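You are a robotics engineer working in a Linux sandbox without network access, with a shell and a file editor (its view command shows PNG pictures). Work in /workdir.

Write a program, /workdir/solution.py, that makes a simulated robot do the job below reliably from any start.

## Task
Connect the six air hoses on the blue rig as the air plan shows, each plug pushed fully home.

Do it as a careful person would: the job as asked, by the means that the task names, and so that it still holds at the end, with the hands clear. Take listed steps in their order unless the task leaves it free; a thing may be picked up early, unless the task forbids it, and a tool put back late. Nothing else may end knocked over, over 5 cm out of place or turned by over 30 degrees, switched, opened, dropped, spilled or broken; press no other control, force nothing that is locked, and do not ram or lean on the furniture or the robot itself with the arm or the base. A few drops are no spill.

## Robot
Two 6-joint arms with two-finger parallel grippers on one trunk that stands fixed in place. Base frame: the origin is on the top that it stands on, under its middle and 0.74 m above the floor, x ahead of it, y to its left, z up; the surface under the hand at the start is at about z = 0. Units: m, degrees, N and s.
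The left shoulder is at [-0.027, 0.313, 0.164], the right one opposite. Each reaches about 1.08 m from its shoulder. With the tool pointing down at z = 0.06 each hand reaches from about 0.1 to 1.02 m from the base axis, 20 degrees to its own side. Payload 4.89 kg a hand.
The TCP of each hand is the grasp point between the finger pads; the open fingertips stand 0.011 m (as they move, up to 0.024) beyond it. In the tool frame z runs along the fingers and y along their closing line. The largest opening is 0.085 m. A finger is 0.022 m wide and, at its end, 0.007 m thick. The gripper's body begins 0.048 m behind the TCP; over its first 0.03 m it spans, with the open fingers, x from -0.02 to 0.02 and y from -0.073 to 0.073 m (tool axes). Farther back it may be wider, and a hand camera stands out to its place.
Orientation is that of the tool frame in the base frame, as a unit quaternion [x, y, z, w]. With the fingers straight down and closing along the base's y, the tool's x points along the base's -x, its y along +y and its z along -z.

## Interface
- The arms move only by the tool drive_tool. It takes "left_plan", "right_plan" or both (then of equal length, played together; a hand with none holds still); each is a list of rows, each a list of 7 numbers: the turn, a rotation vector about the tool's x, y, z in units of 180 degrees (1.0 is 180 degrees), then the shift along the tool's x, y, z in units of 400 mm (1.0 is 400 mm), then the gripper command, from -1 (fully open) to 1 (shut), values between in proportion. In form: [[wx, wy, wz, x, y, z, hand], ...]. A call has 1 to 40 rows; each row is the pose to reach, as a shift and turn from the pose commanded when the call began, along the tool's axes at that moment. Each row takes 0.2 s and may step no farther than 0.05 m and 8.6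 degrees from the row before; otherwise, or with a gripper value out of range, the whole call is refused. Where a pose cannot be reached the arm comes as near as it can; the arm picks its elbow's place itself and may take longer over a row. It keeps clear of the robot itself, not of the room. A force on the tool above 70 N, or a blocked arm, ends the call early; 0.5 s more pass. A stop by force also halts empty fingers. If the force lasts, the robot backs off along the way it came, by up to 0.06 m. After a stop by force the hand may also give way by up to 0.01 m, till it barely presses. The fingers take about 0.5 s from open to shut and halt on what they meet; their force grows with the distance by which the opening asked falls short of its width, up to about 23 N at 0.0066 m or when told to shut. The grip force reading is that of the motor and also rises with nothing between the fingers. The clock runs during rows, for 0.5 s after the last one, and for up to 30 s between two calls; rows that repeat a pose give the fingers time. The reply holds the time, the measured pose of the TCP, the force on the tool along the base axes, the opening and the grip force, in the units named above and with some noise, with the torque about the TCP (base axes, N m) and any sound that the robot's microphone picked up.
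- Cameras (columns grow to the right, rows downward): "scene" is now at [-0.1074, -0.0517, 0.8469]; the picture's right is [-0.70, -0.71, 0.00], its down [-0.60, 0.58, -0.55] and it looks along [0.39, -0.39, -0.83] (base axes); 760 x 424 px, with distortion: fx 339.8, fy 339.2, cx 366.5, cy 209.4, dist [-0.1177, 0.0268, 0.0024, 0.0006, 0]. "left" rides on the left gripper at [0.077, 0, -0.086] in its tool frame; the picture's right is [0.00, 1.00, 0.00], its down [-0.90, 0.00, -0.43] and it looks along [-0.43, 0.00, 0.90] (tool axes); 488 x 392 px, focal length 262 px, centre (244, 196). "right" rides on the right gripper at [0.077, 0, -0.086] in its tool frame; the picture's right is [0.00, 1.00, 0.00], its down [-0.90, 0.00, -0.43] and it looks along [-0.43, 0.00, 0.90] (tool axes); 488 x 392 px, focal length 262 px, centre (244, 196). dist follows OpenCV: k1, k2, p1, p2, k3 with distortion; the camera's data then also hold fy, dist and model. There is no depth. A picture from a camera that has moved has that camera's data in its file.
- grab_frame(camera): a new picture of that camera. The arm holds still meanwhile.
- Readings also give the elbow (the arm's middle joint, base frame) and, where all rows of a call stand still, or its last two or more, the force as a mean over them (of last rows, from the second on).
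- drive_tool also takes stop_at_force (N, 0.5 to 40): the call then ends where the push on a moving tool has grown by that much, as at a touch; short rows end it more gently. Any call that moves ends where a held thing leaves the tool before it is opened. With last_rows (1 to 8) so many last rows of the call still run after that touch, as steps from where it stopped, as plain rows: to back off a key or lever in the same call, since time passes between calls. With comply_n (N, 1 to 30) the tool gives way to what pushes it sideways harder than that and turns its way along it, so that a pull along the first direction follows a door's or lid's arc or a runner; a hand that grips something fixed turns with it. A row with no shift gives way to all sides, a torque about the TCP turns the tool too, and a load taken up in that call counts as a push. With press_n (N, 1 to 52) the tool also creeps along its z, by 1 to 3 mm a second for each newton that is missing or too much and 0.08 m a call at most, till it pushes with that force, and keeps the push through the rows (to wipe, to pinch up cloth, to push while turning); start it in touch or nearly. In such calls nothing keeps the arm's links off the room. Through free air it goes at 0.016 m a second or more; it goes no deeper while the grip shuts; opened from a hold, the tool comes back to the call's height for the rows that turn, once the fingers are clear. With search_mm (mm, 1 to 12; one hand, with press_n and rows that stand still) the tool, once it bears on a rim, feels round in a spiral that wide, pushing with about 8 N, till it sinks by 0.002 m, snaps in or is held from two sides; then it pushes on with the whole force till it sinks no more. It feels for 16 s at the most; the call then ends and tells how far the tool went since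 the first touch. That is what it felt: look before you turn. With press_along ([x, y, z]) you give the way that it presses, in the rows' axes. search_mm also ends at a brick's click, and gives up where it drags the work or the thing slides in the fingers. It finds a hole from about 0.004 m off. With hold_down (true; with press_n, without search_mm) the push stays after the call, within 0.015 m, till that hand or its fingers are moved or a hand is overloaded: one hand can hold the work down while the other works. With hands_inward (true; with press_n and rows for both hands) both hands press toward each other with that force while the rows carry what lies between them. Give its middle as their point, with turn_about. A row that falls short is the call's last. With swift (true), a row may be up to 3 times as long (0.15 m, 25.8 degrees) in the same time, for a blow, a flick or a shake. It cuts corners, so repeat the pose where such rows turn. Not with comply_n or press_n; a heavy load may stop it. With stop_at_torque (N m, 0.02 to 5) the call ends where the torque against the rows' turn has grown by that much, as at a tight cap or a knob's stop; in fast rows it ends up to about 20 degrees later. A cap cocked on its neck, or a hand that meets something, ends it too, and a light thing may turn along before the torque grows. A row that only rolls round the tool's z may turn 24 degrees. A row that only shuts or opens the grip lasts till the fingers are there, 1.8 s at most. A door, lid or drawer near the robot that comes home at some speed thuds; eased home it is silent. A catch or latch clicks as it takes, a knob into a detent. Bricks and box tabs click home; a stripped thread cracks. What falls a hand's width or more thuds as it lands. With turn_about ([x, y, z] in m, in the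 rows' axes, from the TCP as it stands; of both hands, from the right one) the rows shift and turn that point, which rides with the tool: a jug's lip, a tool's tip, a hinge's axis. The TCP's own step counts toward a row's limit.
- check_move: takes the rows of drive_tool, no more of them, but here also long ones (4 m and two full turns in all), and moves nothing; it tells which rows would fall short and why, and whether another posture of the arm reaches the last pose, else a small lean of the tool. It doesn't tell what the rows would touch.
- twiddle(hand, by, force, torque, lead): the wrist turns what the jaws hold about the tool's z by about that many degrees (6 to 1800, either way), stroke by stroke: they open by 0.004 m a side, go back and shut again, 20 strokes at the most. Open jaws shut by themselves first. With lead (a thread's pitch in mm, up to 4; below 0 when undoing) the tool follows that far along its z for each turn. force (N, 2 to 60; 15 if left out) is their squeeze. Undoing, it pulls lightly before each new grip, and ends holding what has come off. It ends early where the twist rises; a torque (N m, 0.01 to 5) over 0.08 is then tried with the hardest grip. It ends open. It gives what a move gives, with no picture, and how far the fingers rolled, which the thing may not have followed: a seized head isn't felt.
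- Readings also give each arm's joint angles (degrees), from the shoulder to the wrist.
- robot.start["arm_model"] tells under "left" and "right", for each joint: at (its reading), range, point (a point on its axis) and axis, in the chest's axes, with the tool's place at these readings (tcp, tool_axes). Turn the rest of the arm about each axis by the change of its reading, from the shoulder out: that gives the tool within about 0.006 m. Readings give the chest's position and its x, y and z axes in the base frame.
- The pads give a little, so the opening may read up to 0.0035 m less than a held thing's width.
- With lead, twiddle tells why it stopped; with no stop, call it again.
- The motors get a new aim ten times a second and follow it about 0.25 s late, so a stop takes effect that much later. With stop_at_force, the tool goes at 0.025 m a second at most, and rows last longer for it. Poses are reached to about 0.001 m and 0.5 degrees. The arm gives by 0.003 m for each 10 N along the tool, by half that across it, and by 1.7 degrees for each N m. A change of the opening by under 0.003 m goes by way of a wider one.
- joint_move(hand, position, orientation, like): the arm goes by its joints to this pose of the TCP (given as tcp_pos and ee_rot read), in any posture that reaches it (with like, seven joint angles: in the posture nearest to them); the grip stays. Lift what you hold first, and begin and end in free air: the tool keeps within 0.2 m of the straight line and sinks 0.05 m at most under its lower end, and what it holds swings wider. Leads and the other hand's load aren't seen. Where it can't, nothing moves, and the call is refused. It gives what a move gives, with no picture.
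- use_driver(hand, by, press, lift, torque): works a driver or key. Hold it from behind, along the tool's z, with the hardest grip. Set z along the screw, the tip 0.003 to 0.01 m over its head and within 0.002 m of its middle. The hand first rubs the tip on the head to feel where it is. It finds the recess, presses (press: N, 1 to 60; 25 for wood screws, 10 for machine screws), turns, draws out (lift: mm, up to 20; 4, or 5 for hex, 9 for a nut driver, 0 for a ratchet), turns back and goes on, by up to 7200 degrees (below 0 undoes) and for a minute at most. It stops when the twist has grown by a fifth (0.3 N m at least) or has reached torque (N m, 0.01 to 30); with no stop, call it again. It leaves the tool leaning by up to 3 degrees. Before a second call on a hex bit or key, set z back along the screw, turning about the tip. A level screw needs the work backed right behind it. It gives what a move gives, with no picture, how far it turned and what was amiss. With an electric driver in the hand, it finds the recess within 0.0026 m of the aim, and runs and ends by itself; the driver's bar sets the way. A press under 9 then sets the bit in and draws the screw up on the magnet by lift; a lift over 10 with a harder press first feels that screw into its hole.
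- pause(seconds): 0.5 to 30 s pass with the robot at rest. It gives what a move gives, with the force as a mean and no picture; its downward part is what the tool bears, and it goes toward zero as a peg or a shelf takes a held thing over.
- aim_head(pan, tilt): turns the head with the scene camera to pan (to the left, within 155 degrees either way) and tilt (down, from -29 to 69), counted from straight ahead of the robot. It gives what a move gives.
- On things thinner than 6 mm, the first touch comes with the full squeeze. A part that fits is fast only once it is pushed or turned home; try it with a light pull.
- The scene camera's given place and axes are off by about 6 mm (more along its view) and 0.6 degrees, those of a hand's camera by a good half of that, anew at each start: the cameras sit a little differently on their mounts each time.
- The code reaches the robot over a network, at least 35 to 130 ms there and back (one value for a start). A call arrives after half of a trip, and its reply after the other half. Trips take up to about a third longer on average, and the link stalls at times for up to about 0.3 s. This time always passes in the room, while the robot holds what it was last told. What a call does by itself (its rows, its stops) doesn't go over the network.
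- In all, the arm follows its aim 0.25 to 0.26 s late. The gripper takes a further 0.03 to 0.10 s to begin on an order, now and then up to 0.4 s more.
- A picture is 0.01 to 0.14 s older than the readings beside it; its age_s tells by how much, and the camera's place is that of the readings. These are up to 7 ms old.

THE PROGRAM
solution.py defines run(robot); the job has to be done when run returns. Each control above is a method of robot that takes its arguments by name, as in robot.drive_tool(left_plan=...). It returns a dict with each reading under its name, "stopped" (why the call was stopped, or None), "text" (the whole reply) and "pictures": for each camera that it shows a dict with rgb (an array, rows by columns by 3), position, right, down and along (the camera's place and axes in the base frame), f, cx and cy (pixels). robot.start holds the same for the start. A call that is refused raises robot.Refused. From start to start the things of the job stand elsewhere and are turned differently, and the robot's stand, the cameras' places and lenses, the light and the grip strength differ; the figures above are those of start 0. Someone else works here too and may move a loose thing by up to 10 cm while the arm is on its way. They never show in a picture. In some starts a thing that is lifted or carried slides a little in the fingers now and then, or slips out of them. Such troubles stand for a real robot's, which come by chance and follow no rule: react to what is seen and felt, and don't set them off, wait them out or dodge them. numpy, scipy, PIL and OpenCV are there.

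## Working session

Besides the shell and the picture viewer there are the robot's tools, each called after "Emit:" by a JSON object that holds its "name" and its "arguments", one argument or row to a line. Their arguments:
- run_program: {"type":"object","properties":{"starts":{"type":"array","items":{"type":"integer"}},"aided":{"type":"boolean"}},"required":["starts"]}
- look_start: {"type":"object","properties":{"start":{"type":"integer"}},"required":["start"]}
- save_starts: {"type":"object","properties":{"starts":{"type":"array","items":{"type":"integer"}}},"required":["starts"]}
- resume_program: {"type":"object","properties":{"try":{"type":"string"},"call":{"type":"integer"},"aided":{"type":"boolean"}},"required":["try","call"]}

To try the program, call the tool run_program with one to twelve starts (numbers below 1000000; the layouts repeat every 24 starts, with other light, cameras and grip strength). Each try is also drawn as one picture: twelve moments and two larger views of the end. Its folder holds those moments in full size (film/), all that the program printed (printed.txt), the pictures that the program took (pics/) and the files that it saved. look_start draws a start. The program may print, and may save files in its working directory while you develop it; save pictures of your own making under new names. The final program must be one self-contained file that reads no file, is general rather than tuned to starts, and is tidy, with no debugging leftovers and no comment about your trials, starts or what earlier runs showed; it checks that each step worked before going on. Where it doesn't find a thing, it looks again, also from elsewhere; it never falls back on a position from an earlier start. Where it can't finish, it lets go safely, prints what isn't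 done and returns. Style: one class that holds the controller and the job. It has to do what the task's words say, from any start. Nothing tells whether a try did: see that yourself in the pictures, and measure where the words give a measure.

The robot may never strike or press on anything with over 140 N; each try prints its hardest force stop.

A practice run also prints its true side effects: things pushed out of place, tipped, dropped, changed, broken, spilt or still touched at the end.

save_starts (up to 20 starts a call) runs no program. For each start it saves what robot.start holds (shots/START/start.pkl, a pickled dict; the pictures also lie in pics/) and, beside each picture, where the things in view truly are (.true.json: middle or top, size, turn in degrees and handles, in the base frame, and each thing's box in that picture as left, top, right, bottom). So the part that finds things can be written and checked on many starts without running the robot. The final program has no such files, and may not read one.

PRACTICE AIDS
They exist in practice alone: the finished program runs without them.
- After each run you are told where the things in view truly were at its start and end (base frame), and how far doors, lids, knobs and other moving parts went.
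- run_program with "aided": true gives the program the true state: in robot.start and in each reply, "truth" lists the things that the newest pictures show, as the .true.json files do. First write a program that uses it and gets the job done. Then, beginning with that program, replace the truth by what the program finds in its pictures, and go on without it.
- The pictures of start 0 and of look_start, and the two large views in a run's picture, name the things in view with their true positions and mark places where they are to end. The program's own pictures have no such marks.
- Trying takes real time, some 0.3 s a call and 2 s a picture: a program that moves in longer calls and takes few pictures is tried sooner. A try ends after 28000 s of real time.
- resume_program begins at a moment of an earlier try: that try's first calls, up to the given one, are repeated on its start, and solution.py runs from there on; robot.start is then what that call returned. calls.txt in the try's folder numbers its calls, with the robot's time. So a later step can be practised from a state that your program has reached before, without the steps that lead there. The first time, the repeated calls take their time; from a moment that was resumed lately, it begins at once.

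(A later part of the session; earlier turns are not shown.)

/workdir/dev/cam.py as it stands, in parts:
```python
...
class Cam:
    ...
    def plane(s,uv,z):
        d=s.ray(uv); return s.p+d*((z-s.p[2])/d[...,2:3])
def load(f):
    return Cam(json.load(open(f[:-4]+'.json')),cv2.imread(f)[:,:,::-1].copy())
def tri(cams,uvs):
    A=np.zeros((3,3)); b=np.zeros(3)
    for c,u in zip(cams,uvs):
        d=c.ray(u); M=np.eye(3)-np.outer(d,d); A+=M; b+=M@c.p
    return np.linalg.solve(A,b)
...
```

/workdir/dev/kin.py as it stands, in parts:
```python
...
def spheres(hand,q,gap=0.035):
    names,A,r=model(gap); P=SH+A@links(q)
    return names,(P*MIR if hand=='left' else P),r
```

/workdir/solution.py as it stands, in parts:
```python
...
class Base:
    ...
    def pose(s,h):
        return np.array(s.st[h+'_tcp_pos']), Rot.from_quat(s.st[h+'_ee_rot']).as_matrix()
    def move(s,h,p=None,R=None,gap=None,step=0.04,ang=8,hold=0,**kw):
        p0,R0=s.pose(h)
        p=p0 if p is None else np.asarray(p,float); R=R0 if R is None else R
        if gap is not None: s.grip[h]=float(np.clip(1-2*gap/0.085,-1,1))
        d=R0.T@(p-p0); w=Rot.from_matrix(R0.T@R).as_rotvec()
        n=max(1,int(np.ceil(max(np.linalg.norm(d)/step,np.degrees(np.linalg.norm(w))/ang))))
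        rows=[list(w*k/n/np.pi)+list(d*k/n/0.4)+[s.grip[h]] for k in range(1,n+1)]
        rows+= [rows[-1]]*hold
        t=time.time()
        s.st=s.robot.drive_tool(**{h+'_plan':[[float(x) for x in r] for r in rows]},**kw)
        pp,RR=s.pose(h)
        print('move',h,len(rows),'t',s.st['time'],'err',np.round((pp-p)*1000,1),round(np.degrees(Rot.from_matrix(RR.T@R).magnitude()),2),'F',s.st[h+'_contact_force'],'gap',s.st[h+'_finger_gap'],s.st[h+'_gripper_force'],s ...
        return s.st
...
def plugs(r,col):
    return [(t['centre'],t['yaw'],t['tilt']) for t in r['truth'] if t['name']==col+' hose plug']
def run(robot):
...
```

```bash
cd /workdir; for f in runs/007_start12/pics/0*_scene.json; do python3 -c "
import json,sys; d=json.load(open('$f')); print(d['position'],d['along'])"; done; cat > dev/t6.py <<'EOF'
import sys,pickle,re; sys.path.insert(0,'dev')
from kin import *
from cam import *
np.set_printoptions(precision=3,suppress=True,linewidth=200)
a=load('runs/005_start16/pics/004_left.png'); b=load('runs/005_start16/pics/021_left.png'); c=load('runs/005_start16/pics/007_right.png'); d=load('runs/004_start16/pics/013_right.png')
s=1.4
print(tri([a,b],[np.array([228,103])/s,np.array([1507-1366,283])/s]))
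print(a.plane(np.array([[228,103],[161,65]])/s,0.12),a.plane(np.array([[268,181]])/s,0.0))
out,am=pickle.load(open('runs/008_start10/checks.pkl','rb'))
from scipy.optimize import differential_evolution
F=[];OK=[]
for h,Q,t in out:
    m=re.search(r'\(row (\d+): ([^;]*)',t); k=int(m[1])-1 if m else 40
    if m and 'body' in m[2]: F.append((h,Q[k]))
    OK+= [(h,q) for q in Q[max(0,k-12):k]]
pickle.dump((F,OK),open('tmp/lab.pkl','wb'))
nm,_,r=spheres('left',F[0][1],0.034)
PF=np.array([spheres(h,q,0.034)[1] for h,q in F]); PO=np.array([spheres(h,q,0.034)[1] for h,q in OK])
def pair(P,A,B):
    i=np.isin(nm,A); j=np.isin(nm,B)
    return (np.linalg.norm(P[:,i,None]-P[:,None,j],axis=-1)-r[i,None]-r[j]).min((1,2))
for A in ['base','shoulder','upper','fore']:
    for B in ['fore','w1','w2','w3','cam','fing']:
        print(A,B,np.percentile(pair(PO,[A],[B]),[0,0.3,1]),end=' | ')
    print()
selfish=pair(PF,['base','shoulder','upper'],['w1','w2','w3','cam','fing'])<0.06
def mast(P):
    q=np.abs(P-[0.01,0,0.11])-[0.075,0.025,0.012]; slab=np.linalg.norm(np.maximum(q,0),axis=-1)+np.minimum(q.max(-1),0)
    post=np.hypot(P[...,0],P[...,1])-0.02
    foot=np.maximum(np.hypot(P[...,0],P[...,1])-0.05,P[...,2]-0.06)
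    return np.stack([slab,post,foot],-1)-r[:,None]
for P in PF[~selfish]:
    D=mast(P); i,j=np.unravel_index(D.argmin(),D.shape); print(nm[i],['slab','post','foot'][j],P[i],'%.3f'%D.min(),end=' | ')
D=mast(PO); print()
for g in ['fore','w1','w2','w3','cam','fing']: print(g,np.percentile(D[:,nm==g].min(1),[0,0.3,1],axis=0).T.ravel())
EOF
python3 dev/t6.py
```

```text
[-0.1066, 0.0073, 0.8299] [0.312, 0.0424, -0.9491]
[-0.1601, -0.0696, 0.8425] [-0.0006, -0.5004, -0.8658]
[-0.2086, -0.0577, 0.8488] [-0.369, -0.4385, -0.8195]
[-0.2236, -0.0755, 0.9211] [-0.6343, -0.7537, -0.1722]
[-0.1348, -0.0944, 0.9295] [0.2572, -0.9623, -0.0882]
[-0.0844, -0.0633, 0.9036] [0.7204, -0.603, -0.3427]
[-0.0613, -0.0003, 0.9208] [0.9845, -0.0024, -0.1756]
[-0.1121, 0.0826, 0.8868] [0.4344, 0.7495, -0.4995]
[-0.1875, 0.076, 0.8557] [-0.2191, 0.6048, -0.7656]
[-0.2125, 0.0248, 0.8328] [-0.3281, 0.1549, -0.9318]
[-0.2126, -0.0248, 0.8328] [-0.3289, -0.1548, -0.9316]
[0.095 0.037 0.116]
[[ 0.086  0.041  0.12 ]
 [ 0.079 -0.01   0.12 ]] [[0.048 0.015 0.   ]]
base fore [0.037 0.054 0.073] | base w1 [0.033 0.052 0.074] | base w2 [0.077 0.092 0.108] | base w3 [0.059 0.088 0.106] | base cam [0.031 0.068 0.085] | base fing [0.026 0.043 0.07 ] | 
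shoulder fore [0.058 0.077 0.094] | shoulder w1 [0.044 0.066 0.087] | shoulder w2 [0.031 0.055 0.077] | shoulder w3 [0.036 0.061 0.079] | shoulder cam [0.014 0.033 0.061] | shoulder fing [0.009 0.031 0.043] | 
upper fore [0.039 0.039 0.04 ] | upper w1 [0.049 0.069 0.088] | upper w2 [0.028 0.05  0.07 ] | upper w3 [0.054 0.095 0.109] | upper cam [0.035 0.058 0.087] | upper fing [0.033 0.061 0.081] | 
fore fore [-0.084 -0.084 -0.084] | fore w1 [-0.04 -0.04 -0.04] | fore w2 [0.045 0.045 0.045] | fore w3 [0.053 0.072 0.079] | fore cam [0.028 0.05  0.064] | fore fing [0.083 0.088 0.096] | 
w3 post [-0.011 -0.003  0.348] -0.050 | w3 post [ 0.023 -0.01   0.373] -0.037 | w2 post [-0.023 -0.007  0.469] -0.039 | w3 post [-0.013  0.016  0.387] -0.041 | fing post [ 0.007 -0.017  0.258] -0.020 | w2 post [-0.017 -0.025  0.319] -0.033 | w3 post [-0.054 -0.022  0.517] -0.004 | w2 post [-0.023 -0.04   0.406] -0.017 | w3 post [0.046 0.025 0.211] -0.009 | w3 post [ 0.015 -0.016  0.591] -0.040 | fing post [ 0.002 -0.003  0.31 ] -0.037 | w2 post [0.015 0.012 0.235] -0.044 | w3 post [ 0.018 -0.015  0.158] -0.039 | fing post [ 0.032 -0.005  0.14 ] 0.001 | fing post [0.02  0.026 0.189] -0.008 | w2 post [-0.002 -0.012  0.311] -0.051 | w2 post [0.014 0.024 0.531] -0.036 | w3 post [ 0.003 -0.003  0.338] -0.058 | w2 post [ 0.001 -0.     0.326] -0.062 | w2 post [ 0.024 -0.008  0.445] -0.038 | fing post [-0.005 -0.005  0.385] -0.031 | w3 post [0.008 0.005 0.402] -0.053 | w3 post [0.015 0.016 0.276] -0.041 | w3 post [ 0.013 -0.01   0.338] -0.045 | w3 post [-0.031 -0.02   0.413] -0.025 | w3 slab [ 0.091 -0.     0.138] -0.025 | w3 post [-0.004  0.017  0.499] -0.045 | w3 slab [ 0.121 -0.02   0.092] -0.005 | fing post [-0.015 -0.01   0.336] -0.020 | w3 post [-0.022 -0.043  0.502] -0.014 | w2 post [-0.005 -0.006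  0.323] -0.055 | w2 post [-0.002  0.005  0.312] -0.057 | w3 post [-0.009 -0.001  0.352] -0.053 | w3 post [-0.008 -0.03   0.407] -0.031 | fing slab [ 0.079 -0.024  0.117] -0.013 | w3 post [ 0.018 -0.013  0.411] -0.040 | w2 post [-0.024  0.008  0.432] -0.037 | w3 post [-0.031 -0.071  0.406] 0.015 | w3 post [ 0.019 -0.006  0.247] -0.042 | w2 post [0.02  0.009 0.439] -0.041 | w3 post [-0.01  -0.014  0.386] -0.044 | fing post [-0.001 -0.007  0.293] -0.030 | w2 post [ 0.025 -0.019  0.413] -0.031 | w2 post [ 0.01  -0.001  0.353] -0.053 | w3 post [-0.003  0.007  0.385] -0.054 | fing post [0.001 0.01  0.399] -0.031 | w2 post [-0.046 -0.001  0.477] -0.017 | shoulder foot [-0.01  -0.282  0.164] 0.170 | w2 post [-0.002  0.007  0.324] -0.056 | fing post [0.002 0.005 0.406] -0.032 | w3 post [-0.019 -0.02   0.445] -0.034 | fing post [0.001 0.002 0.288] -0.034 | 
fore [0.099 0.156 0.203 0.055 0.081 0.099 0.111 0.162 0.211]
w1 [ 0.028  0.08   0.143 -0.036 -0.007  0.017  0.071  0.116  0.164]
w2 [ 0.023  0.052  0.118 -0.06  -0.044 -0.031  0.063  0.1    0.147]
w3 [-0.013  0.017  0.043 -0.06  -0.048 -0.033  0.014  0.053  0.073]
cam [-0.019  0.025  0.049 -0.033 -0.018  0.003 -0.007  0.061  0.089]
fing [-0.024 -0.006  0.015 -0.037 -0.021  0.001 -0.016  0.028  0.049]
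```

```bash
cd /workdir; cat > dev/core1.py <<'EOF'
import time, pickle
from types import SimpleNamespace
import cv2
import numpy as np
from scipy.optimize import least_squares
from scipy.spatial.transform import Rotation

HANDS = ("left", "right")
UP = np.array([0.0, 0.0, 1.0])
MIRROR = np.array([1.0, -1.0, 1.0])
SHOULDER = np.array([0.06, -0.42, 0.164])
JOINT_LOW = np.radians([-167, -92, 12, -63, 14, -171])
JOINT_HIGH = np.radians([167, 109, 162.5, 270, 166, 171])

PORTS = {
    "1": (0.068, 0.110, 0.070), "2": (0.068, 0.066, 0.070), "3": (0.068, 0.022, 0.070),
    "4": (0.068, -0.022, 0.070), "5": (0.068, -0.066, 0.070), "6": (0.068, -0.110, 0.070),
    "KNOCK": (-0.013, 0.068, 0.055), "BLOW": (-0.013, -0.065, 0.055),
    "LIFT UP": (-0.090, 0.098, 0.045), "LIFT DOWN": (-0.090, 0.044, 0.045),
    "GATE OPEN": (-0.090, -0.038, 0.045), "GATE SHUT": (-0.090, -0.092, 0.045),
}
RIG_BOXES = np.array([
    [-0.130, 0.130, -0.140, 0.140, 0.006],
    [0.036, 0.087, -0.128, 0.128, 0.070],
    [0.087, 0.108, -0.126, 0.126, 0.056],
    [-0.043, 0.003, 0.044, 0.093, 0.055],
    [-0.043, 0.003, -0.089, -0.040, 0.055],
    [-0.119, -0.074, 0.021, 0.121, 0.045],
    [-0.119, -0.074, -0.115, -0.015, 0.045],
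])

def unit(v):
    v = np.asarray(v, float)
    return v / np.maximum(np.linalg.norm(v, axis=-1, keepdims=True), 1e-12)

def frame(z, x):
    z = unit(z); x = np.asarray(x, float)
    x = unit(x - z * (x * z).sum(-1, keepdims=True))
    return np.stack([x, np.cross(z, x), z], -1)

def link_axes(q):
    a, b, c, d, e5, f = [q[..., i, None] for i in range(6)]
    o = np.zeros_like(a)
    r = np.concatenate([np.cos(a), np.sin(a), o], -1)
    n = np.concatenate([-np.sin(a), np.cos(a), o], -1)
    u = r * np.sin(b) + UP * np.cos(b)
    v = r * np.sin(b + c) + UP * np.cos(b + c)
    e = r * np.cos(b + c - d) - UP * np.sin(b + c - d)
    z = n * np.cos(e5) + np.cross(n, e) * np.sin(e5)
    x = -e * np.cos(f) - np.cross(z, e) * np.sin(f)
    return np.stack([o + UP, n, u, v, e, z, x, np.cross(z, x)], -2)

def fk(hand, q):
    axes = link_axes(np.asarray(q, float))
    p = SHOULDER + np.array([0, 0.134, 0.425, 0.392, 0.1, 0.242, 0, 0]) @ axes
    x, z = axes[..., 6, :], axes[..., 5, :]
    if hand == "left":
        p, x, z = p * MIRROR, x * MIRROR, z * MIRROR
    return p, np.stack([x, np.cross(z, x), z], -1)

def ik(hand, p, rot):
    x, z = rot[..., 0], rot[..., 2]
    if hand == "left":
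        p, x, z = p * MIRROR, x * MIRROR, z * MIRROR
    w = p - 0.242 * z - SHOULDER
    with np.errstate(invalid="ignore", divide="ignore"):
        a = np.arctan2(w[..., 1], w[..., 0]) - np.arcsin(0.134 / np.hypot(w[..., 0], w[..., 1]))
        o = np.zeros_like(a)
        r, n = np.stack([np.cos(a), np.sin(a), o], -1), np.stack([-np.sin(a), np.cos(a), o], -1)
        cos5 = (z * n).sum(-1)
        e = np.cross(unit(z - n * cos5[..., None]), n)
        v = w - 0.1 * e
        out, rise = (v * r).sum(-1), v[..., 2]
        c = np.arccos((out ** 2 + rise ** 2 - 0.425 ** 2 - 0.392 ** 2) / (2 * 0.425 * 0.392))
        b = np.arctan2(out, rise) - np.arctan2(0.392 * np.sin(c), 0.425 + 0.392 * np.cos(c))
        d = (b + c - np.arctan2(-e[..., 2], (e * r).sum(-1)) + 1.33) % (2 * np.pi) - 1.33
        f = np.arctan2(-(x * np.cross(z, e)).sum(-1), -(x * e).sum(-1))
        return np.stack([(a + np.pi) % (2 * np.pi) - np.pi, b, c, d, np.arccos(cos5), f], -1)

def arm_spheres(gap):
    def chain(a, b, radius, count):
        return [list(c) + [radius] for c in np.linspace(a, b, count)]
    w = [0, 0.134, 0.425, 0.392, 0.1]
    parts = [
        chain([-0.13, 0, 0, 0, 0, 0, 0, 0], [0.02, 0, 0, 0, 0, 0, 0, 0], 0.062, 4),
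        chain([0, 0.05, 0, 0, 0, 0, 0, 0], [0, 0.155, 0, 0, 0, 0, 0, 0], 0.062, 3)
        + chain([0, 0.138, 0.05, 0, 0, 0, 0, 0], [0, 0.138, 0.375, 0, 0, 0, 0, 0], 0.052, 7),
        chain([0, 0.02, 0.425, 0, 0, 0, 0, 0], [0, 0.155, 0.425, 0, 0, 0, 0, 0], 0.062, 3)
        + chain([0, 0.007, 0.425, 0.06, 0, 0, 0, 0], [0, 0.007, 0.425, 0.35, 0, 0, 0, 0], 0.042, 7),
        chain([0, -0.013, 0.425, 0.392, 0, 0, 0, 0], [0, 0.095, 0.425, 0.392, 0, 0, 0, 0], 0.043, 3)
        + chain([0, 0.134, 0.425, 0.392, -0.015, 0, 0, 0], [0, 0.134, 0.425, 0.392, 0.06, 0, 0, 0], 0.043, 3)
        + chain(w + [-0.02, 0, 0], w + [0.10, 0, 0], 0.042, 4),
        [w + [0.242 + z, x, y, r] for x, y, z, r in hand_spheres(gap)],
    ]
    table = np.array(sum(parts, []))
    return np.repeat(np.arange(5), [len(p) for p in parts]), table[:, :8], table[:, 8]

def finger_reach(gap):
    return 0.011 + np.sqrt(0.0575 ** 2 - (0.037 - (0.0854 - gap) / 2) ** 2) - 0.044

def hand_spheres(gap):
    tip, g = finger_reach(gap), gap / 2
    out = [(0, 0, -0.115, 0.040), (0, 0, -0.092, 0.038), (0.083, 0, -0.099, 0.022), (0.055, 0, -0.117, 0.014)]
    for s in (-1, 1):
        out += [(0, s * 0.047, -0.072, 0.020), (0, s * (0.034 + 0.5 * g), tip - 0.068, 0.015),
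                (0, s * (0.006 + 0.6 * g), tip - 0.062, 0.018), (0, s * (0.017 + g), tip - 0.047, 0.015)]
        for x in (-0.007, 0.007):
            out += [(x, s * (0.008 + g), tip - 0.028, 0.008), (x, s * (0.005 + g), tip - 0.015, 0.005),
                    (x, s * (0.004 + g), tip - 0.004, 0.004)]
    return out

def box_distance(points, low, high):
    q = np.maximum(low - points, points - high)
    return np.linalg.norm(np.maximum(q, 0), axis=-1) + np.minimum(q.max(-1), 0)

def segment_distance(points, a, b):
    t = np.clip((points - a) @ (b - a) / ((b - a) @ (b - a)), 0, 1)
    return np.linalg.norm(points - a - t[..., None] * (b - a), axis=-1)

def project(view, points):
    c = (np.asarray(points, float) - view.pos) @ view.rot.T
    depth = np.maximum(c[..., 2], 1e-3)
    x, y = c[..., 0] / depth, c[..., 1] / depth
    if view.dist is not None:
        k1, k2, p1, p2, k3 = view.dist
        r2 = np.minimum(x * x + y * y, 2.5)
        k = 1 + r2 * (k1 + r2 * (k2 + r2 * k3))
        x, y = x * k + 2 * p1 * x * y + p2 * (r2 + 2 * x * x), y * k + p1 * (r2 + 2 * y * y) + 2 * p2 * x * y
    return np.stack([view.f[0] * x + view.c[0], view.f[1] * y + view.c[1]], -1)

def sample(image, uv, border=0):
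    flat = np.asarray(uv, np.float32).reshape(-1, 2)
    pad = -len(flat) % 1024
    grid = np.concatenate([flat, np.zeros((pad, 2), np.float32)]).reshape(-1, 1024, 2)
    out = cv2.remap(image, grid, None, cv2.INTER_LINEAR, borderMode=cv2.BORDER_CONSTANT, borderValue=(border,) * 4)
    return out.reshape((-1,) + image.shape[2:])[:len(flat)].reshape(uv.shape[:-1] + image.shape[2:])

def tool_for(along, side, lean):
    t = np.radians(lean)
    return frame(np.sin(t) * along - np.cos(t) * side, np.cos(t) * along + np.sin(t) * side)

CAM_AT = np.array([0.077, 0, -0.086])
CAM_TILT = np.radians(25.5)
def camera_pose(at, target, down):
    f = frame(np.asarray(target, float) - at, -np.asarray(down, float))
    c, s = np.cos(CAM_TILT), np.sin(CAM_TILT)
    rot = f @ np.array([[c, 0, s], [0, 1, 0], [-s, 0, c]])
    return at - rot @ CAM_AT, rot

class Core:
    def __init__(self, robot):
        self.robot, self.state = robot, robot.start
        self.aim = {h: self.pose(h) for h in HANDS}
        self.gap = {h: (0.0 if self.state[h + "_gripper_force"] > 10 else self.state[h + "_finger_gap"]) for h in HANDS}
        self.mount = {c: np.zeros(6) for c in HANDS + ("scene",)}
        self.rig = None
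        self.rng = np.random.default_rng(0)
        self.sightings = []

    def pose(self, hand):
        return np.array(self.state[hand + "_tcp_pos"]), Rotation.from_quat(self.state[hand + "_ee_rot"]).as_matrix()

    def joints(self, hand):
        return ik(hand, *self.aim[hand])

    def port(self, name):
        return self.rig + np.array(PORTS[name])

    def spheres(self, hand, q, gap):
        part, coef, radius = arm_spheres(gap)
        p = SHOULDER + coef @ link_axes(q)
        return part, (p * MIRROR if hand == "left" else p), radius

    def clearance(self, hand, q, gap=None, room=0.0, why=False):
        gap = max(self.gap[hand], 0.014) if gap is None else gap
        q = np.atleast_2d(q)
        ok = np.all((q >= JOINT_LOW) & (q <= JOINT_HIGH), -1)
        out = np.full(len(q), -1.0)
        if not ok.any():
            return out
        part, p, r = self.spheres(hand, q[ok], gap)
        rel = p - self.rig
        arm = np.where(part < 4, 0.012, 0.0) + r
        free = part > 0
        T = {}
        T['walls'] = np.minimum(0.378 - rel[..., 0], rel[..., 1] + 0.528)[:, free] - r[free] - 0.012
        T['shelf'] = box_distance(rel, np.array([-1.5, -0.6, -1]), np.array([-0.515, -0.14, 0.9]))[:, free] - r[free] - 0.02
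        T['table'] = (p[..., 2] - arm - room)[:, part > 2]
        slope = (0.128 + 0.45 * rel[..., 2] - rel[..., 0]) * 0.91
        card = np.stack([-slope, np.abs(rel[..., 1]) - 0.33, rel[..., 2] - 0.27], -1)
        T['card'] = (np.linalg.norm(np.maximum(card, 0), axis=-1) + np.minimum(card.max(-1), 0) - arm)[:, free]
        low = rel[:, part > 2]
        T['rig'] = np.min([box_distance(low, np.array([b[0], b[2], 0]), np.array([b[1], b[3], b[4]])) for b in RIG_BOXES], 0) - arm[part > 2] - room
        mast = np.minimum(segment_distance(p, np.array([0.005, 0, 0.1]), np.array([-0.16, 0, 0.92])) - 0.025,
                          box_distance(p, np.array([-0.05, -0.028, 0.09]), np.array([0.09, 0.028, 0.125])))
        mast = np.minimum(mast, box_distance(p, np.array([-0.045, -0.045, 0]), np.array([0.045, 0.045, 0.09])))
        T['mast'] = mast - r - 0.012
        d = np.linalg.norm(p[:, part > 2, None] - p[:, None, part < 2], axis=-1)
        T['self'] = (d - r[part < 2]).min(-1) - r[part > 2] - 0.035
        d = np.linalg.norm(p[:, part > 3, None] - p[:, None, part == 2], axis=-1)
        T['fore'] = (d - r[part == 2]).min(-1) - r[part > 3] - 0.025
        other = HANDS[hand == "left"]
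        _, po, ro = self.spheres(other, self.joints(other), max(self.gap[other], 0.014))
        d2 = (p * p).sum(-1)[..., None] + (po * po).sum(-1) - 2 * p @ po.T
        T['other'] = (np.sqrt(np.maximum(d2, 0)) - ro).min(-1) - r - 0.04
        if why: return {k: round(float(v.min()), 3) for k, v in T.items()}
        out[ok] = np.min([v.min(-1) for v in T.values()], 0)
        return out

    def edge(self, a, b):
        return np.linspace(a, b, int(np.abs((b - a) * [1.6, 1.6, 1.2, 0.8, 0.6, 0.4]).max() / 0.035) + 2)

    def plan(self, hand, goal, room=0.03):
        start = self.joints(hand)
        need = min(0.0, self.clearance(hand, np.array([start, goal]), room=room).min() - 0.002)
        def clear(a, b):
            return self.clearance(hand, self.edge(a, b), room=room).min() >= need
        if clear(start, goal):
            return [start, goal]
        trees = [([start], [-1]), ([goal], [-1])]
        for turn in range(1500):
            (nodes, parents), (far_nodes, far_parents) = trees[turn % 2], trees[1 - turn % 2]
            mid = start + (goal - start) * self.rng.random()
            target = np.clip(mid + self.rng.normal(size=6) * (0.3 + turn / 300), JOINT_LOW, JOINT_HIGH)
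            near = int(np.argmin(np.linalg.norm(np.array(nodes) - target, axis=1)))
            steps = self.edge(nodes[near], target)[:30]
            bad = np.flatnonzero(self.clearance(hand, steps, room=room) < need)
            last = (bad[0] - 2 if len(bad) else len(steps) - 1)
            if last < 2:
                continue
            nodes.append(steps[last]); parents.append(near)
            far = int(np.argmin(np.linalg.norm(np.array(far_nodes) - nodes[-1], axis=1)))
            if clear(nodes[-1], far_nodes[far]):
                halves = []
                for (ns, ps), k in (((nodes, parents), len(nodes) - 1), ((far_nodes, far_parents), far)):
                    halves.append([])
                    while k >= 0:
                        halves[-1].append(ns[k]); k = ps[k]
                path = halves[turn % 2][::-1] + halves[1 - turn % 2]
                for _ in range(30):
                    s, t = np.sort(self.rng.uniform(0, len(path) - 1, 2)); i, j = int(s), int(t)
                    if i < j:
                        a, b = path[i] + (s - i) * (path[i + 1] - path[i]), path[j] + (t - j) * (path[j + 1] - path[j])
                        if clear(a, b):
                            path = path[:i + 1] + [a, b] + path[j + 1:]
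                return path
        return None

    def drive(self, hand, ps, rots, **options):
        p0, r0 = self.aim[hand]
        grip = float(np.clip(1 - 2 * self.gap[hand] / 0.085, -1, 1))
        rows = np.column_stack([Rotation.from_matrix(r0.T @ rots).as_rotvec() / np.pi, (ps - p0) @ r0 / 0.4, np.full(len(ps), grip)])
        t = time.time()
        self.state = self.robot.drive_tool(**{hand + "_plan": rows.tolist()}, **options)
        p, rot = self.pose(hand)
        err = np.linalg.norm(p - ps[-1])
        short = [k for k in self.state if 'out of reach' in k]
        print('drive', hand, len(rows), 't', self.state['time'], 'err', np.round((p - ps[-1]) * 1000, 1), 'F', self.state[hand + '_contact_force'], self.state.get(hand + '_mean force', ''), 'gap', self.state[hand + '_finger_gap'], self.state['stopped'] or '', [self.state[k] for k in short] or '', 'real %.1f' % (time.time() - t))
        lost = self.state["stopped"] or short or 'press_n' in options
        self.aim[hand] = (p, rot) if lost else (ps[-1], rots[-1])
        return not lost

    def follow(self, hand, path, speed=1.0):
        fine = np.concatenate([self.edge(a, b)[1:] for a, b in zip(path, path[1:])])
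        ps, rots = fk(hand, fine)
        keep, last = [], self.aim[hand]
        for k in range(len(fine)):
            nxt = min(k + 1, len(fine) - 1)
            far = np.linalg.norm(ps[nxt] - last[0]) > 0.04 * speed or Rotation.from_matrix(last[1].T @ rots[nxt]).magnitude() > np.radians(8) * speed
            if far or nxt == k:
                keep.append(k); last = ps[k], rots[k]
        keep.append(keep[-1])
        for k in range(0, len(keep), 40):
            if not self.drive(hand, ps[keep[k:k + 40]], rots[keep[k:k + 40]]):
                return False
        return True

    def go(self, hand, p, rot, room=0.03, speed=1.0):
        goal = ik(hand, np.asarray(p, float), rot)
        if self.clearance(hand, goal)[0] < 0:
            print('goal blocked', np.degrees(goal).round(), self.clearance(hand, goal, why=True)); return False
        path = self.plan(hand, goal, room)
        return path is not None and self.follow(hand, path, speed)

    def line(self, hand, p=None, rot=None, gap=None, step=0.03, hold=1, **options):
        p0, r0 = self.aim[hand]
        p, rot = (p0 if p is None else np.asarray(p, float)), (r0 if rot is None else rot)
        if gap is not None:
            self.gap[hand] = gap
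        turn = Rotation.from_matrix(r0.T @ rot).as_rotvec()
        n = max(1, int(np.ceil(max(np.linalg.norm(p - p0) / step, np.linalg.norm(turn) / np.radians(6)))))
        t = np.minimum(np.arange(1, n + hold + 1) / n, 1)[:, None]
        return self.drive(hand, p0 + t * (p - p0), r0 @ Rotation.from_rotvec(t * turn).as_matrix(), **options)

    def settle(self, hand, p, rot):
        for _ in range(3):
            now_p, now_rot = self.pose(hand)
            if np.linalg.norm(now_p - p) < 0.0004 and Rotation.from_matrix(now_rot.T @ rot).magnitude() < 0.006:
                break
            aim_p, aim_rot = self.aim[hand]
            self.line(hand, aim_p + p - now_p, rot @ now_rot.T @ aim_rot, hold=2)

    def make_view(self, camera, d):
        u, _, vt = np.linalg.svd(np.array([d["right"], d["down"], d["along"]], float))
        v = SimpleNamespace(camera=camera, rgb=d["rgb"], given=(np.array(d["position"], float), u @ vt), f=(d["f"], d.get("fy", d["f"])), c=(d["cx"], d["cy"]), dist=d.get("dist"))
        return self.place(v, self.mount[camera])

    def place(self, view, mount):
        pos, rot = view.given
        view.pos, view.rot = pos + mount[:3] @ rot, Rotation.from_rotvec(mount[3:]).as_matrix() @ rot
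        return view

    def look(self, camera):
        r = self.robot.grab_frame(camera=camera)
        self.truth = r.get('truth')
        return self.make_view(camera, r["pictures"][camera])

    def spot_ports(self, view, reach=0.008):
        rgb = view.rgb.astype(np.float32) + 8
        blue = np.log(rgb[..., 2] / rgb[..., 0])
        res, half = 0.0005, 24
        k = np.hypot(*np.mgrid[-half:half + 1, -half:half + 1]) * res
        ring = cv2.GaussianBlur((((k > 0.0046) & (k < 0.0078)) - 0.4 * ((k >= 0.0078) & (k < 0.0098))).astype(np.float32), (0, 0), 1.2)
        n = half + int(reach / res)
        grid = np.stack(list(np.mgrid[-n:n + 1, -n:n + 1] * res) + [np.zeros((2 * n + 1,) * 2)], -1)
        found = {}
        for name in PORTS:
            centre = self.port(name)
            patch = sample(blue, project(view, centre + grid))
            score = cv2.matchTemplate(patch, ring, cv2.TM_CCOEFF_NORMED)
            i, j = np.unravel_index(score.argmax(), score.shape)
            if score[i, j] > 0.8 and 0 < min(i, j) and max(i, j) < len(score) - 1:
                def peak(a, b, c):
                    return 0.5 * (a - c) / (a - 2 * b + c)
                shift = np.array([i + peak(*score[i - 1:i + 2, j]), j + peak(*score[i, j - 1:j + 2])]) - (n - half)
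                found[name] = project(view, centre + np.append(shift * res, 0))
        return found

    def plugs(self, col):
        return [(t['centre'], t['yaw'], t['tilt']) for t in self.truth if t['name'] == col + ' hose plug']
EOF
cat dev/core1.py > solution.py; cat >> solution.py <<'EOF'
def run(robot):
    b=Core(robot); b.rig=np.array([0.304,-0.010,0]) if robot.start['left_tcp_pos'][0]<0.5 else np.array([0.32,-0.005,0])
    views=[]
    for h,azs in (('left',[0,-60,-120,-160,60,110,160]),('right',[0,-50,50,100])):
        home=b.aim[h]
        for az in azs:
          for el,dist in ((88,0.33),(55,0.30)):
            a=np.radians(az); e=np.radians(el); d=np.array([np.cos(a),np.sin(a),0])
            t=b.rig+[-0.01,0,0.05]+0.03*d
            p,R=camera_pose(t+dist*(UP*np.sin(e)-d*np.cos(e)),t,d-0.2*UP)
            if b.go(h,p,R,room=0.05):
                v=b.look(h); views.append(v); print(az,el,len(b.spot_ports(v,0.015)))
        b.go(h,*home)
    pickle.dump(views,open('views.pkl','wb'))
EOF
```

```text
(no output)
```

Emit:
{"name": "run_program", "arguments": {
  "starts": [16,10]
}}

```text
start 16: the program ran to its end; ended at 0 s after 0 calls; force stops 0; side effects: none; picture: runs/009_start16/film.png
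truly, at the start (base frame, m): blue air hose middle [0.396, -0.291, 0.004]; blue hose plug middle [0.286, -0.286, 0.007], turned -81.0 degrees; blue hose plug middle [0.293, -0.331, 0.007], turned -81.0 degrees; black air hose middle [0.246, 0.207, 0.004]; black hose plug middle [0.136, 0.189, 0.007], turned -61.0 degrees; black hose plug middle [0.159, 0.149, 0.007], turned -61.0 degrees; green air hose middle [0.27, 0.361, 0.004]; yellow air hose middle [0.194, -0.311, 0.004]; orange air hose middle [0.218, -0.205, 0.004]; orange hose plug middle [0.121, -0.155, 0.007], turned -105.0 degrees; orange hose plug middle [0.109, -0.2, 0.007], turned -105.0 degrees; red air hose middle [0.348, 0.263, 0.004]; red hose plug middle [0.248, 0.308, 0.007], turned -102.0 degrees; red hose plug middle [0.239, 0.263, 0.007], turned -102.0 degrees; air plan middle [0.536, -0.028, 0.133], turned -90.0 degrees
truly, at the end (base frame, m): blue air hose middle [0.396, -0.291, 0.004]; blue hose plug middle [0.286, -0.286, 0.007], turned -81.0 degrees; blue hose plug middle [0.293, -0.331, 0.007], turned -81.0 degrees; black air hose middle [0.246, 0.207, 0.004]; black hose plug middle [0.136, 0.189, 0.007], turned -61.0 degrees; black hose plug middle [0.159, 0.149, 0.007], turned -61.0 degrees; green air hose middle [0.27, 0.361, 0.004]; yellow air hose middle [0.194, -0.311, 0.004]; orange air hose middle [0.218, -0.205, 0.004]; orange hose plug middle [0.121, -0.155, 0.007], turned -105.0 degrees; orange hose plug middle [0.109, -0.2, 0.007], turned -105.0 degrees; red air hose middle [0.348, 0.263, 0.004]; red hose plug middle [0.248, 0.308, 0.007], turned -102.0 degrees; red hose plug middle [0.239, 0.263, 0.007], turned -102.0 degrees; air plan middle [0.536, -0.028, 0.133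], turned -90.0 degrees
97, 'table': 0.257, 'card': -0.102, 'rig': 0.188, 'mast': 0.179, 'self': 0.17, 'fore': 0.147, 'other': 0.166}
goal blocked [ 49.  12.  93.  96.  93. 160.] {'walls': 0.254, 'shelf': 0.372, 'table': 0.211, 'card': -0.075, 'rig': 0.141, 'mast': 0.169, 'self': 0.247, 'fore': 0.12, 'other': 0.039}
goal blocked [  56.  -14.  121.  127.  104. -146.] {'walls': 0.371, 'shelf': 0.343, 'table': 0.257, 'card': -0.06, 'rig': 0.202, 'mast': 0.123, 'self': 0.19, 'fore': 0.115, 'other': 0.166}
goal blocked [  41.    9.   96.   97.   87. -159.] {'walls': 0.213, 'shelf': 0.382, 'table': 0.211, 'card': -0.09, 'rig': 0.141, 'mast': 0.178, 'self': 0.245, 'fore': 0.129, 'other': 0.038}
goal blocked [ -8. -17. 101.  85.  90.  -8.] {'walls': 0.183, 'shelf': 0.353, 'table': 0.356, 'card': -0.127, 'rig': 0.339, 'mast': 0.155, 'self': 0.241, 'fore': 0.101, 'other': 0.328}
goal blocked [33.  9. 90. 78. 77. 31.] {'walls': 0.086, 'shelf': 0.105, 'table': 0.257, 'card': -0.124, 'rig': 0.187, 'mast': 0.182, 'self': 0.251, 'fore': 0.132, 'other': 0.188}
goal blocked [ 53.  -8. 117. 116.  98.  53.] {'walls': 0.012, 'shelf': 0.032, 'table': 0.212, 'card': -0.088, 'rig': 0.158, 'mast': 0.118, 'self': 0.204, 'fore': 0.121, 'other': 0.165}
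goal blocked [ 24.  -8. 110.  95.  67.  73.] {'walls': 0.038, 'shelf': 0.071, 'table': 0.257, 'card': -0.136, 'rig': 0.187, 'mast': 0.171, 'self': 0.225, 'fore': 0.149, 'other': 0.258}
goal blocked [ 55.   3. 105. 106.  99. 105.] {'walls': 0.073, 'shelf': 0.062, 'table': 0.212, 'card': -0.083, 'rig': 0.149, 'mast': 0.143, 'self': 0.233, 'fore': 0.116, 'other': 0.118}
goal blocked [45. 17. 78. 72. 92. -4.] {'walls': 0.079, 'shelf': 0.079, 'table': 0.257, 'card': -0.103, 'rig': 0.187, 'mast': 0.156, 'self': 0.261, 'fore': 0.094, 'other': 0.1}
goal blocked [ 42. -15. 124. 119.  89.  -8.] {'walls': -0.016, 'shelf': 0.002, 'table': 0.212, 'card': -0.109, 'rig': 0.149, 'mast': 0.143, 'self': 0.179, 'fore': 0.12, 'other': 0.208}
goal blocked [ 57.  13.  85.  81. 106. -41.] {'walls': 0.072, 'shelf': 0.06, 'table': 0.257, 'card': -0.079, 'rig': 0.187, 'mast': 0.165, 'self': 0.255, 'fore': 0.055, 'other': 0.088}
goal blocked [ 33. -12. 120. 112.  81. -67.] {'walls': 0.013, 'shelf': 0.031, 'table': 0.212, 'card': -0.124, 'rig': 0.142, 'mast': 0.177, 'self': 0.193, 'fore': 0.124, 'other': 0.269}
goal blocked [14.  4. 82. 87. 90. 14.] {'walls': 0.071, 'shelf': 0.152, 'table': 0.359, 'card': -0.145, 'rig': 0.32, 'mast': 0.162, 'self': 0.257, 'fore': 0.12, 'other': 0.328}

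start 10: the program ran to its end; ended at 0 s after 0 calls; force stops 0; side effects: none; picture: runs/009_start10/film.png
truly, at the start (base frame, m): blue air hose middle [0.22, -0.255, 0.004]; blue hose plug middle [0.117, -0.219, 0.007], turned -97.0 degrees; blue hose plug middle [0.111, -0.265, 0.007], turned -97.0 degrees; black air hose middle [0.271, 0.171, 0.004]; black hose plug middle [0.174, 0.22, 0.007], turned -105.0 degrees; black hose plug middle [0.162, 0.176, 0.007], turned -105.0 degrees; green air hose middle [0.426, 0.37, 0.004]; green hose plug middle [0.341, 0.438, 0.007], turned -117.0 degrees; green hose plug middle [0.32, 0.397, 0.007], turned -117.0 degrees; yellow air hose middle [0.322, -0.432, 0.004]; yellow hose plug middle [0.215, -0.411, 0.007], turned -89.0 degrees; orange air hose middle [0.191, -0.15, 0.007]; orange hose plug middle [0.109, -0.075, 0.007], turned -112.0 degrees; orange hose plug middle [0.092, -0.118, 0.007], turned -111.0 degrees; red air hose middle [0.254, 0.287, 0.004]; red hose plug middle [0.146, 0.266, 0.007], turned -91.0 degrees
truly, at the end (base frame, m): blue air hose middle [0.22, -0.255, 0.004]; blue hose plug middle [0.117, -0.219, 0.007], turned -97.0 degrees; blue hose plug middle [0.111, -0.265, 0.007], turned -97.0 degrees; black air hose middle [0.271, 0.171, 0.004]; black hose plug middle [0.174, 0.22, 0.007], turned -105.0 degrees; black hose plug middle [0.162, 0.176, 0.007], turned -105.0 degrees; green air hose middle [0.426, 0.37, 0.004]; green hose plug middle [0.341, 0.438, 0.007], turned -117.0 degrees; green hose plug middle [0.32, 0.397, 0.007], turned -117.0 degrees; yellow air hose middle [0.322, -0.432, 0.004]; yellow hose plug middle [0.215, -0.411, 0.007],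 turned -89.0 degrees; orange air hose middle [0.191, -0.15, 0.007]; orange hose plug middle [0.109, -0.075, 0.007], turned -112.0 degrees; orange hose plug middle [0.092, -0.118, 0.007], turned -111.0 degrees; red air hose middle [0.254, 0.287, 0.004]; red hose plug middle [0.146, 0.266, 0.007], turned -91.0 degrees
': 0.385, 'table': 0.257, 'card': -0.11, 'rig': 0.188, 'mast': 0.181, 'self': 0.172, 'fore': 0.147, 'other': 0.118}
goal blocked [ 48.  12.  93.  96.  94. 158.] {'walls': 0.259, 'shelf': 0.36, 'table': 0.212, 'card': -0.083, 'rig': 0.142, 'mast': 0.167, 'self': 0.248, 'fore': 0.12, 'other': 0.032}
goal blocked [  54.  -14.  122.  127.  103. -149.] {'walls': 0.371, 'shelf': 0.343, 'table': 0.257, 'card': -0.071, 'rig': 0.202, 'mast': 0.134, 'self': 0.189, 'fore': 0.116, 'other': 0.123}
goal blocked [  40.   10.   95.   97.   87. -160.] {'walls': 0.213, 'shelf': 0.37, 'table': 0.212, 'card': -0.098, 'rig': 0.142, 'mast': 0.176, 'self': 0.245, 'fore': 0.128, 'other': -0.023}
goal blocked [-14.   2.  96.  98.  90. -14.] {'walls': 0.064, 'shelf': 0.426, 'table': 0.281, 'card': -0.129, 'rig': 0.362, 'mast': 0.169, 'self': 0.245, 'fore': 0.104, 'other': 0.3}
goal blocked [33. 11. 87. 78. 78. 30.] {'walls': 0.081, 'shelf': 0.09, 'table': 0.257, 'card': -0.12, 'rig': 0.187, 'mast': 0.181, 'self': 0.253, 'fore': 0.132, 'other': 0.253}
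goal blocked [ 52.  -6. 116. 116.  97.  51.] {'walls': 0.017, 'shelf': 0.024, 'table': 0.212, 'card': -0.085, 'rig': 0.158, 'mast': 0.134, 'self': 0.207, 'fore': 0.121, 'other': 0.164}
goal blocked [ 24.  -6. 108.  95.  67.  72.] {'walls': 0.04, 'shelf': 0.07, 'table': 0.257, 'card': -0.131, 'rig': 0.187, 'mast': 0.171, 'self': 0.228, 'fore': 0.149, 'other': 0.264}
goal blocked [ 54.   4. 104. 106.  99. 104.] {'walls': 0.069, 'shelf': 0.048, 'table': 0.212, 'card': -0.081, 'rig': 0.149, 'mast': 0.157, 'self': 0.236, 'fore': 0.116, 'other': 0.098}
goal blocked [45. 19. 76. 72. 92. -5.] {'walls': 0.075, 'shelf': 0.064, 'table': 0.257, 'card': -0.099, 'rig': 0.187, 'mast': 0.153, 'self': 0.263, 'fore': 0.093, 'other': 0.151}
goal blocked [ 41. -13. 123. 119.  89.  -9.] {'walls': -0.01, 'shelf': -0.002, 'table': 0.212, 'card': -0.106, 'rig': 0.149, 'mast': 0.157, 'self': 0.184, 'fore': 0.12, 'other': 0.206}
goal blocked [ 56.  15.  83.  81. 106. -42.] {'walls': 0.067, 'shelf': 0.045, 'table': 0.257, 'card': -0.077, 'rig': 0.187, 'mast': 0.158, 'self': 0.257, 'fore': 0.055, 'other': 0.079}
goal blocked [ 32. -10. 119. 112.  81. -68.] {'walls': 0.017, 'shelf': 0.029, 'table': 0.212, 'card': -0.12, 'rig': 0.142, 'mast': 0.181, 'self': 0.2, 'fore': 0.124, 'other': 0.267}
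goal blocked [23. 14. 70. 85. 90. 23.] {'walls': 0.085, 'shelf': 0.113, 'table': 0.359, 'card': -0.132, 'rig': 0.323, 'mast': 0.17, 'self': 0.267, 'fore': 0.12, 'other': 0.3}
```

```bash
cd /workdir; sed -i 's/card = np.stack(\[-slope,/card = np.stack([slope,/' dev/core1.py solution.py
cat > dev/logp.py <<'EOF'
import builtins as _b
_LOG=open('log.txt','w')
def print(*a,**k):
    _b.print(*a,**k,file=_LOG,flush=True)
EOF
cat dev/logp.py solution.py > tmp/s.py; mv tmp/s.py solution.py
```

```text
(no output)
```

Emit:
{"name": "run_program", "arguments": {
  "starts": [16,10]
}}

```text
start 16: the program ran to its end; ended at 86 s after 45 calls; force stops 0; side effects: none; picture: runs/010_start16/film.png
truly, at the start (base frame, m): blue air hose middle [0.396, -0.291, 0.004]; blue hose plug middle [0.286, -0.286, 0.007], turned -81.0 degrees; blue hose plug middle [0.293, -0.331, 0.007], turned -81.0 degrees; black air hose middle [0.246, 0.207, 0.004]; black hose plug middle [0.136, 0.189, 0.007], turned -61.0 degrees; black hose plug middle [0.159, 0.149, 0.007], turned -61.0 degrees; green air hose middle [0.27, 0.361, 0.004]; yellow air hose middle [0.194, -0.311, 0.004]; orange air hose middle [0.218, -0.205, 0.004]; orange hose plug middle [0.121, -0.155, 0.007], turned -105.0 degrees; orange hose plug middle [0.109, -0.2, 0.007], turned -105.0 degrees; red air hose middle [0.348, 0.263, 0.004]; red hose plug middle [0.248, 0.308, 0.007], turned -102.0 degrees; red hose plug middle [0.239, 0.263, 0.007], turned -102.0 degrees; air plan middle [0.536, -0.028, 0.133], turned -90.0 degrees
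truly, at the end (base frame, m): blue air hose middle [0.396, -0.291, 0.004]; blue hose plug middle [0.286, -0.286, 0.007], turned -81.0 degrees; blue hose plug middle [0.293, -0.331, 0.007], turned -81.0 degrees; black air hose middle [0.246, 0.207, 0.004]; black hose plug middle [0.136, 0.189, 0.007], turned -61.0 degrees; black hose plug middle [0.159, 0.149, 0.007], turned -61.0 degrees; green air hose middle [0.27, 0.361, 0.004]; green hose plug middle [0.162, 0.382, 0.007], turned -89.0 degrees; green hose plug middle [0.163, 0.336, 0.007], turned -89.0 degrees; yellow air hose middle [0.194, -0.311, 0.004]; yellow hose plug middle [0.093, -0.269, 0.007], turned -100.0 degrees; yellow hose plug middle [0.085, -0.314, 0.007], turned -100.0 degrees; orange air hose middle [0.218, -0.205, 0.004]; orange hose plug middle [0.121, -0.155, 0.007], turned -105.0 degrees; orange hose plug middle [0.109, -0.2, 0.007], turned -105.0 degrees; red air hose middle [0.348, 0.263, 0.004]

start 10: the program ran to its end; ended at 78 s after 40 calls; force stops 0; side effects: none; picture: runs/010_start10/film.png
truly, at the start (base frame, m): blue air hose middle [0.22, -0.255, 0.004]; blue hose plug middle [0.117, -0.219, 0.007], turned -97.0 degrees; blue hose plug middle [0.111, -0.265, 0.007], turned -97.0 degrees; black air hose middle [0.271, 0.171, 0.004]; black hose plug middle [0.174, 0.22, 0.007], turned -105.0 degrees; black hose plug middle [0.162, 0.176, 0.007], turned -105.0 degrees; green air hose middle [0.426, 0.37, 0.004]; green hose plug middle [0.341, 0.438, 0.007], turned -117.0 degrees; green hose plug middle [0.32, 0.397, 0.007], turned -117.0 degrees; yellow air hose middle [0.322, -0.432, 0.004]; yellow hose plug middle [0.215, -0.411,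 0.007], turned -89.0 degrees; orange air hose middle [0.191, -0.15, 0.007]; orange hose plug middle [0.109, -0.075, 0.007], turned -112.0 degrees; orange hose plug middle [0.092, -0.118, 0.007], turned -111.0 degrees; red air hose middle [0.254, 0.287, 0.004]; red hose plug middle [0.146, 0.266, 0.007], turned -91.0 degrees
truly, at the end (base frame, m): blue air hose middle [0.22, -0.255, 0.004]; blue hose plug middle [0.117, -0.219, 0.007], turned -97.0 degrees; blue hose plug middle [0.111, -0.265, 0.007], turned -97.0 degrees; black air hose middle [0.271, 0.171, 0.004]; black hose plug middle [0.174, 0.22, 0.007], turned -105.0 degrees; black hose plug middle [0.162, 0.176, 0.007], turned -105.0 degrees; green air hose middle [0.426, 0.37, 0.004]; green hose plug middle [0.341, 0.438, 0.007], turned -117.0 degrees; green hose plug middle [0.32, 0.397, 0.007], turned -117.0 degrees; yellow air hose middle [0.322, -0.432, 0.004]; yellow hose plug middle [0.215, -0.411, 0.007], turned -89.0 degrees; orange air hose middle [0.191, -0.15, 0.007]; orange hose plug middle [0.109, -0.075, 0.007], turned -112.0 degrees; orange hose plug middle [0.092, -0.118, 0.007], turned -111.0 degrees; red air hose middle [0.254, 0.287, 0.004]; red hose plug middle [0.146, 0.266, 0.007], turned -91.0 degrees
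```

```bash
cd /workdir; cut -c1-200 runs/010_start16/log.txt | awk 'NR%3==0' | head -30; grep -c stopped runs/010*/log.txt
```

```text
drive left 6 t 5.3 err [ 0.5  0.9 -0.4] F [0.1, -0.6, -0.8]  gap 0.0852   real 0.7
drive left 14 t 8.9 err [-0.1  0.2 -0.4] F [0.0, -0.3, 0.0]  gap 0.0852   real 1.0
-120 88 12
drive left 9 t 16.7 err [-0.3 -0.2  0.3] F [-0.1, -0.2, 0.4]  gap 0.0852   real 0.8
-160 55 11
60 88 11
drive left 9 t 33.3 err [0.  0.5 0.1] F [-0.2, -0.3, 0.2]  gap 0.0852   real 0.8
110 55 10
160 88 12
drive left 40 t 60.2 err [ 0.5 -0.4  0.6] F [0.5, -0.5, 0.5]  gap 0.0852   real 2.3
0 88 12
drive right 9 t 68.0 err [ 0.5 -0.   0.8] F [0.4, 0.0, 0.3]  gap 0.0854   real 0.7
-50 55 12
goal blocked [ 42. -15. 124. 119.  89.  -8.] {'walls': -0.016, 'shelf': 0.002, 'table': 0.212, 'card': 0.204, 'rig': 0.149, 'mast': 0.143, 'self': 0.179, 'fore': 0.12, 'other': 0.208}
drive right 6 t 80.4 err [-0.2  0.3  0.1] F [-0.6, 0.5, -0.3]  gap 0.0854   real 0.6
runs/010_start10/log.txt:0
runs/010_start16/log.txt:0
```

```bash
cd /workdir; cat > dev/ba.py <<'EOF'
import sys; sys.path.insert(0,'dev')
from core1 import *
import core1
np.set_printoptions(precision=2,suppress=True,linewidth=200)
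names=list(PORTS)
for run,rig in (('010_start16',[0.304,-0.010,0]),('010_start10',[0.32,-0.005,0])):
    views=pickle.load(open(f'runs/{run}/views.pkl','rb'))
    b=Core.__new__(Core); b.rig=np.array(rig)
    P0=np.array([b.port(n) for n in names]); x=np.r_[P0.ravel(),np.zeros(12),0,0,0]
    for it in range(2):
        obs=[(v,b.spot_ports(v,0.015)) for v in views]
        def res(x):
            P=x[:36].reshape(12,3); out=[]
            for v,o in obs:
                b.place(v,x[36:42] if v.camera=='left' else x[42:48]); v.f=(261.9*(1+x[48]),)*2; v.c=(244+x[49],196+x[50])
                if o: out.append((project(v,P[[names.index(n) for n in o]])-np.array(list(o.values()))).ravel())
            return np.concatenate(out)
        s=least_squares(res,x,loss='soft_l1',f_scale=0.3,x_scale='jac'); x=s.x; r=res(x)
    print(run,'rms',r.std(),np.abs(r).max(),'mount L',x[36:39]*1000,np.degrees(x[39:42]),'R',x[42:45]*1000,np.degrees(x[45:48]),'f',x[48]*100,x[49:])
    P=x[:36].reshape(12,3); c=P[:6].mean(0); print(c*1000)
    print(((P-c*[1,1,0])*1000).T)
EOF
python3 dev/ba.py
```

```text
010_start16 rms 0.42474884959097137 1.402857246519062 mount L [ 1.71  2.74 -6.12] [-0.28 -0.11 -0.26] R [ 1.05 -0.84 -1.28] [-0.01  0.25 -0.23] f -1.3161587582990326 [-1.19 -1.86]
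[374.66  -9.69  70.28]
[[   0.06    0.05    0.06    0.01   -0.06   -0.12  -82.44  -82.48 -160.84 -160.89 -161.   -161.01]
 [ 111.93   67.13   22.38  -22.43  -67.18 -111.83   71.29  -65.19  100.93   45.87  -37.62  -92.61]
 [  70.08   70.23   70.19   70.25   70.43   70.53   53.96   53.94   43.66   43.7    43.81   43.95]]
010_start10 rms 0.08415014109687159 0.3440281506260021 mount L [ 4.39 -2.59  2.94] [-0.01  0.02  0.31] R [ -0.04 -26.69   2.97] [ 4.55 -0.05 -0.3 ] f 0.025269963535414126 [-0.37 -0.21]
[373.35  -9.9   69.47]
[[      0.08       0.05      -0.01      -0.02      -0.05      -0.04     -81.02     -81.02    -133.06   -1352.31    -158.59  336266.32]
 [    110.11      66.03      22.       -22.03     -66.03    -110.07      70.09     -64.01      93.91      16.06     -37.18  183647.16]
 [     69.4       69.38      69.5       69.53      69.53      69.49      53.66      53.44      70.28   -1237.56      42.95 -504594.64]]
```

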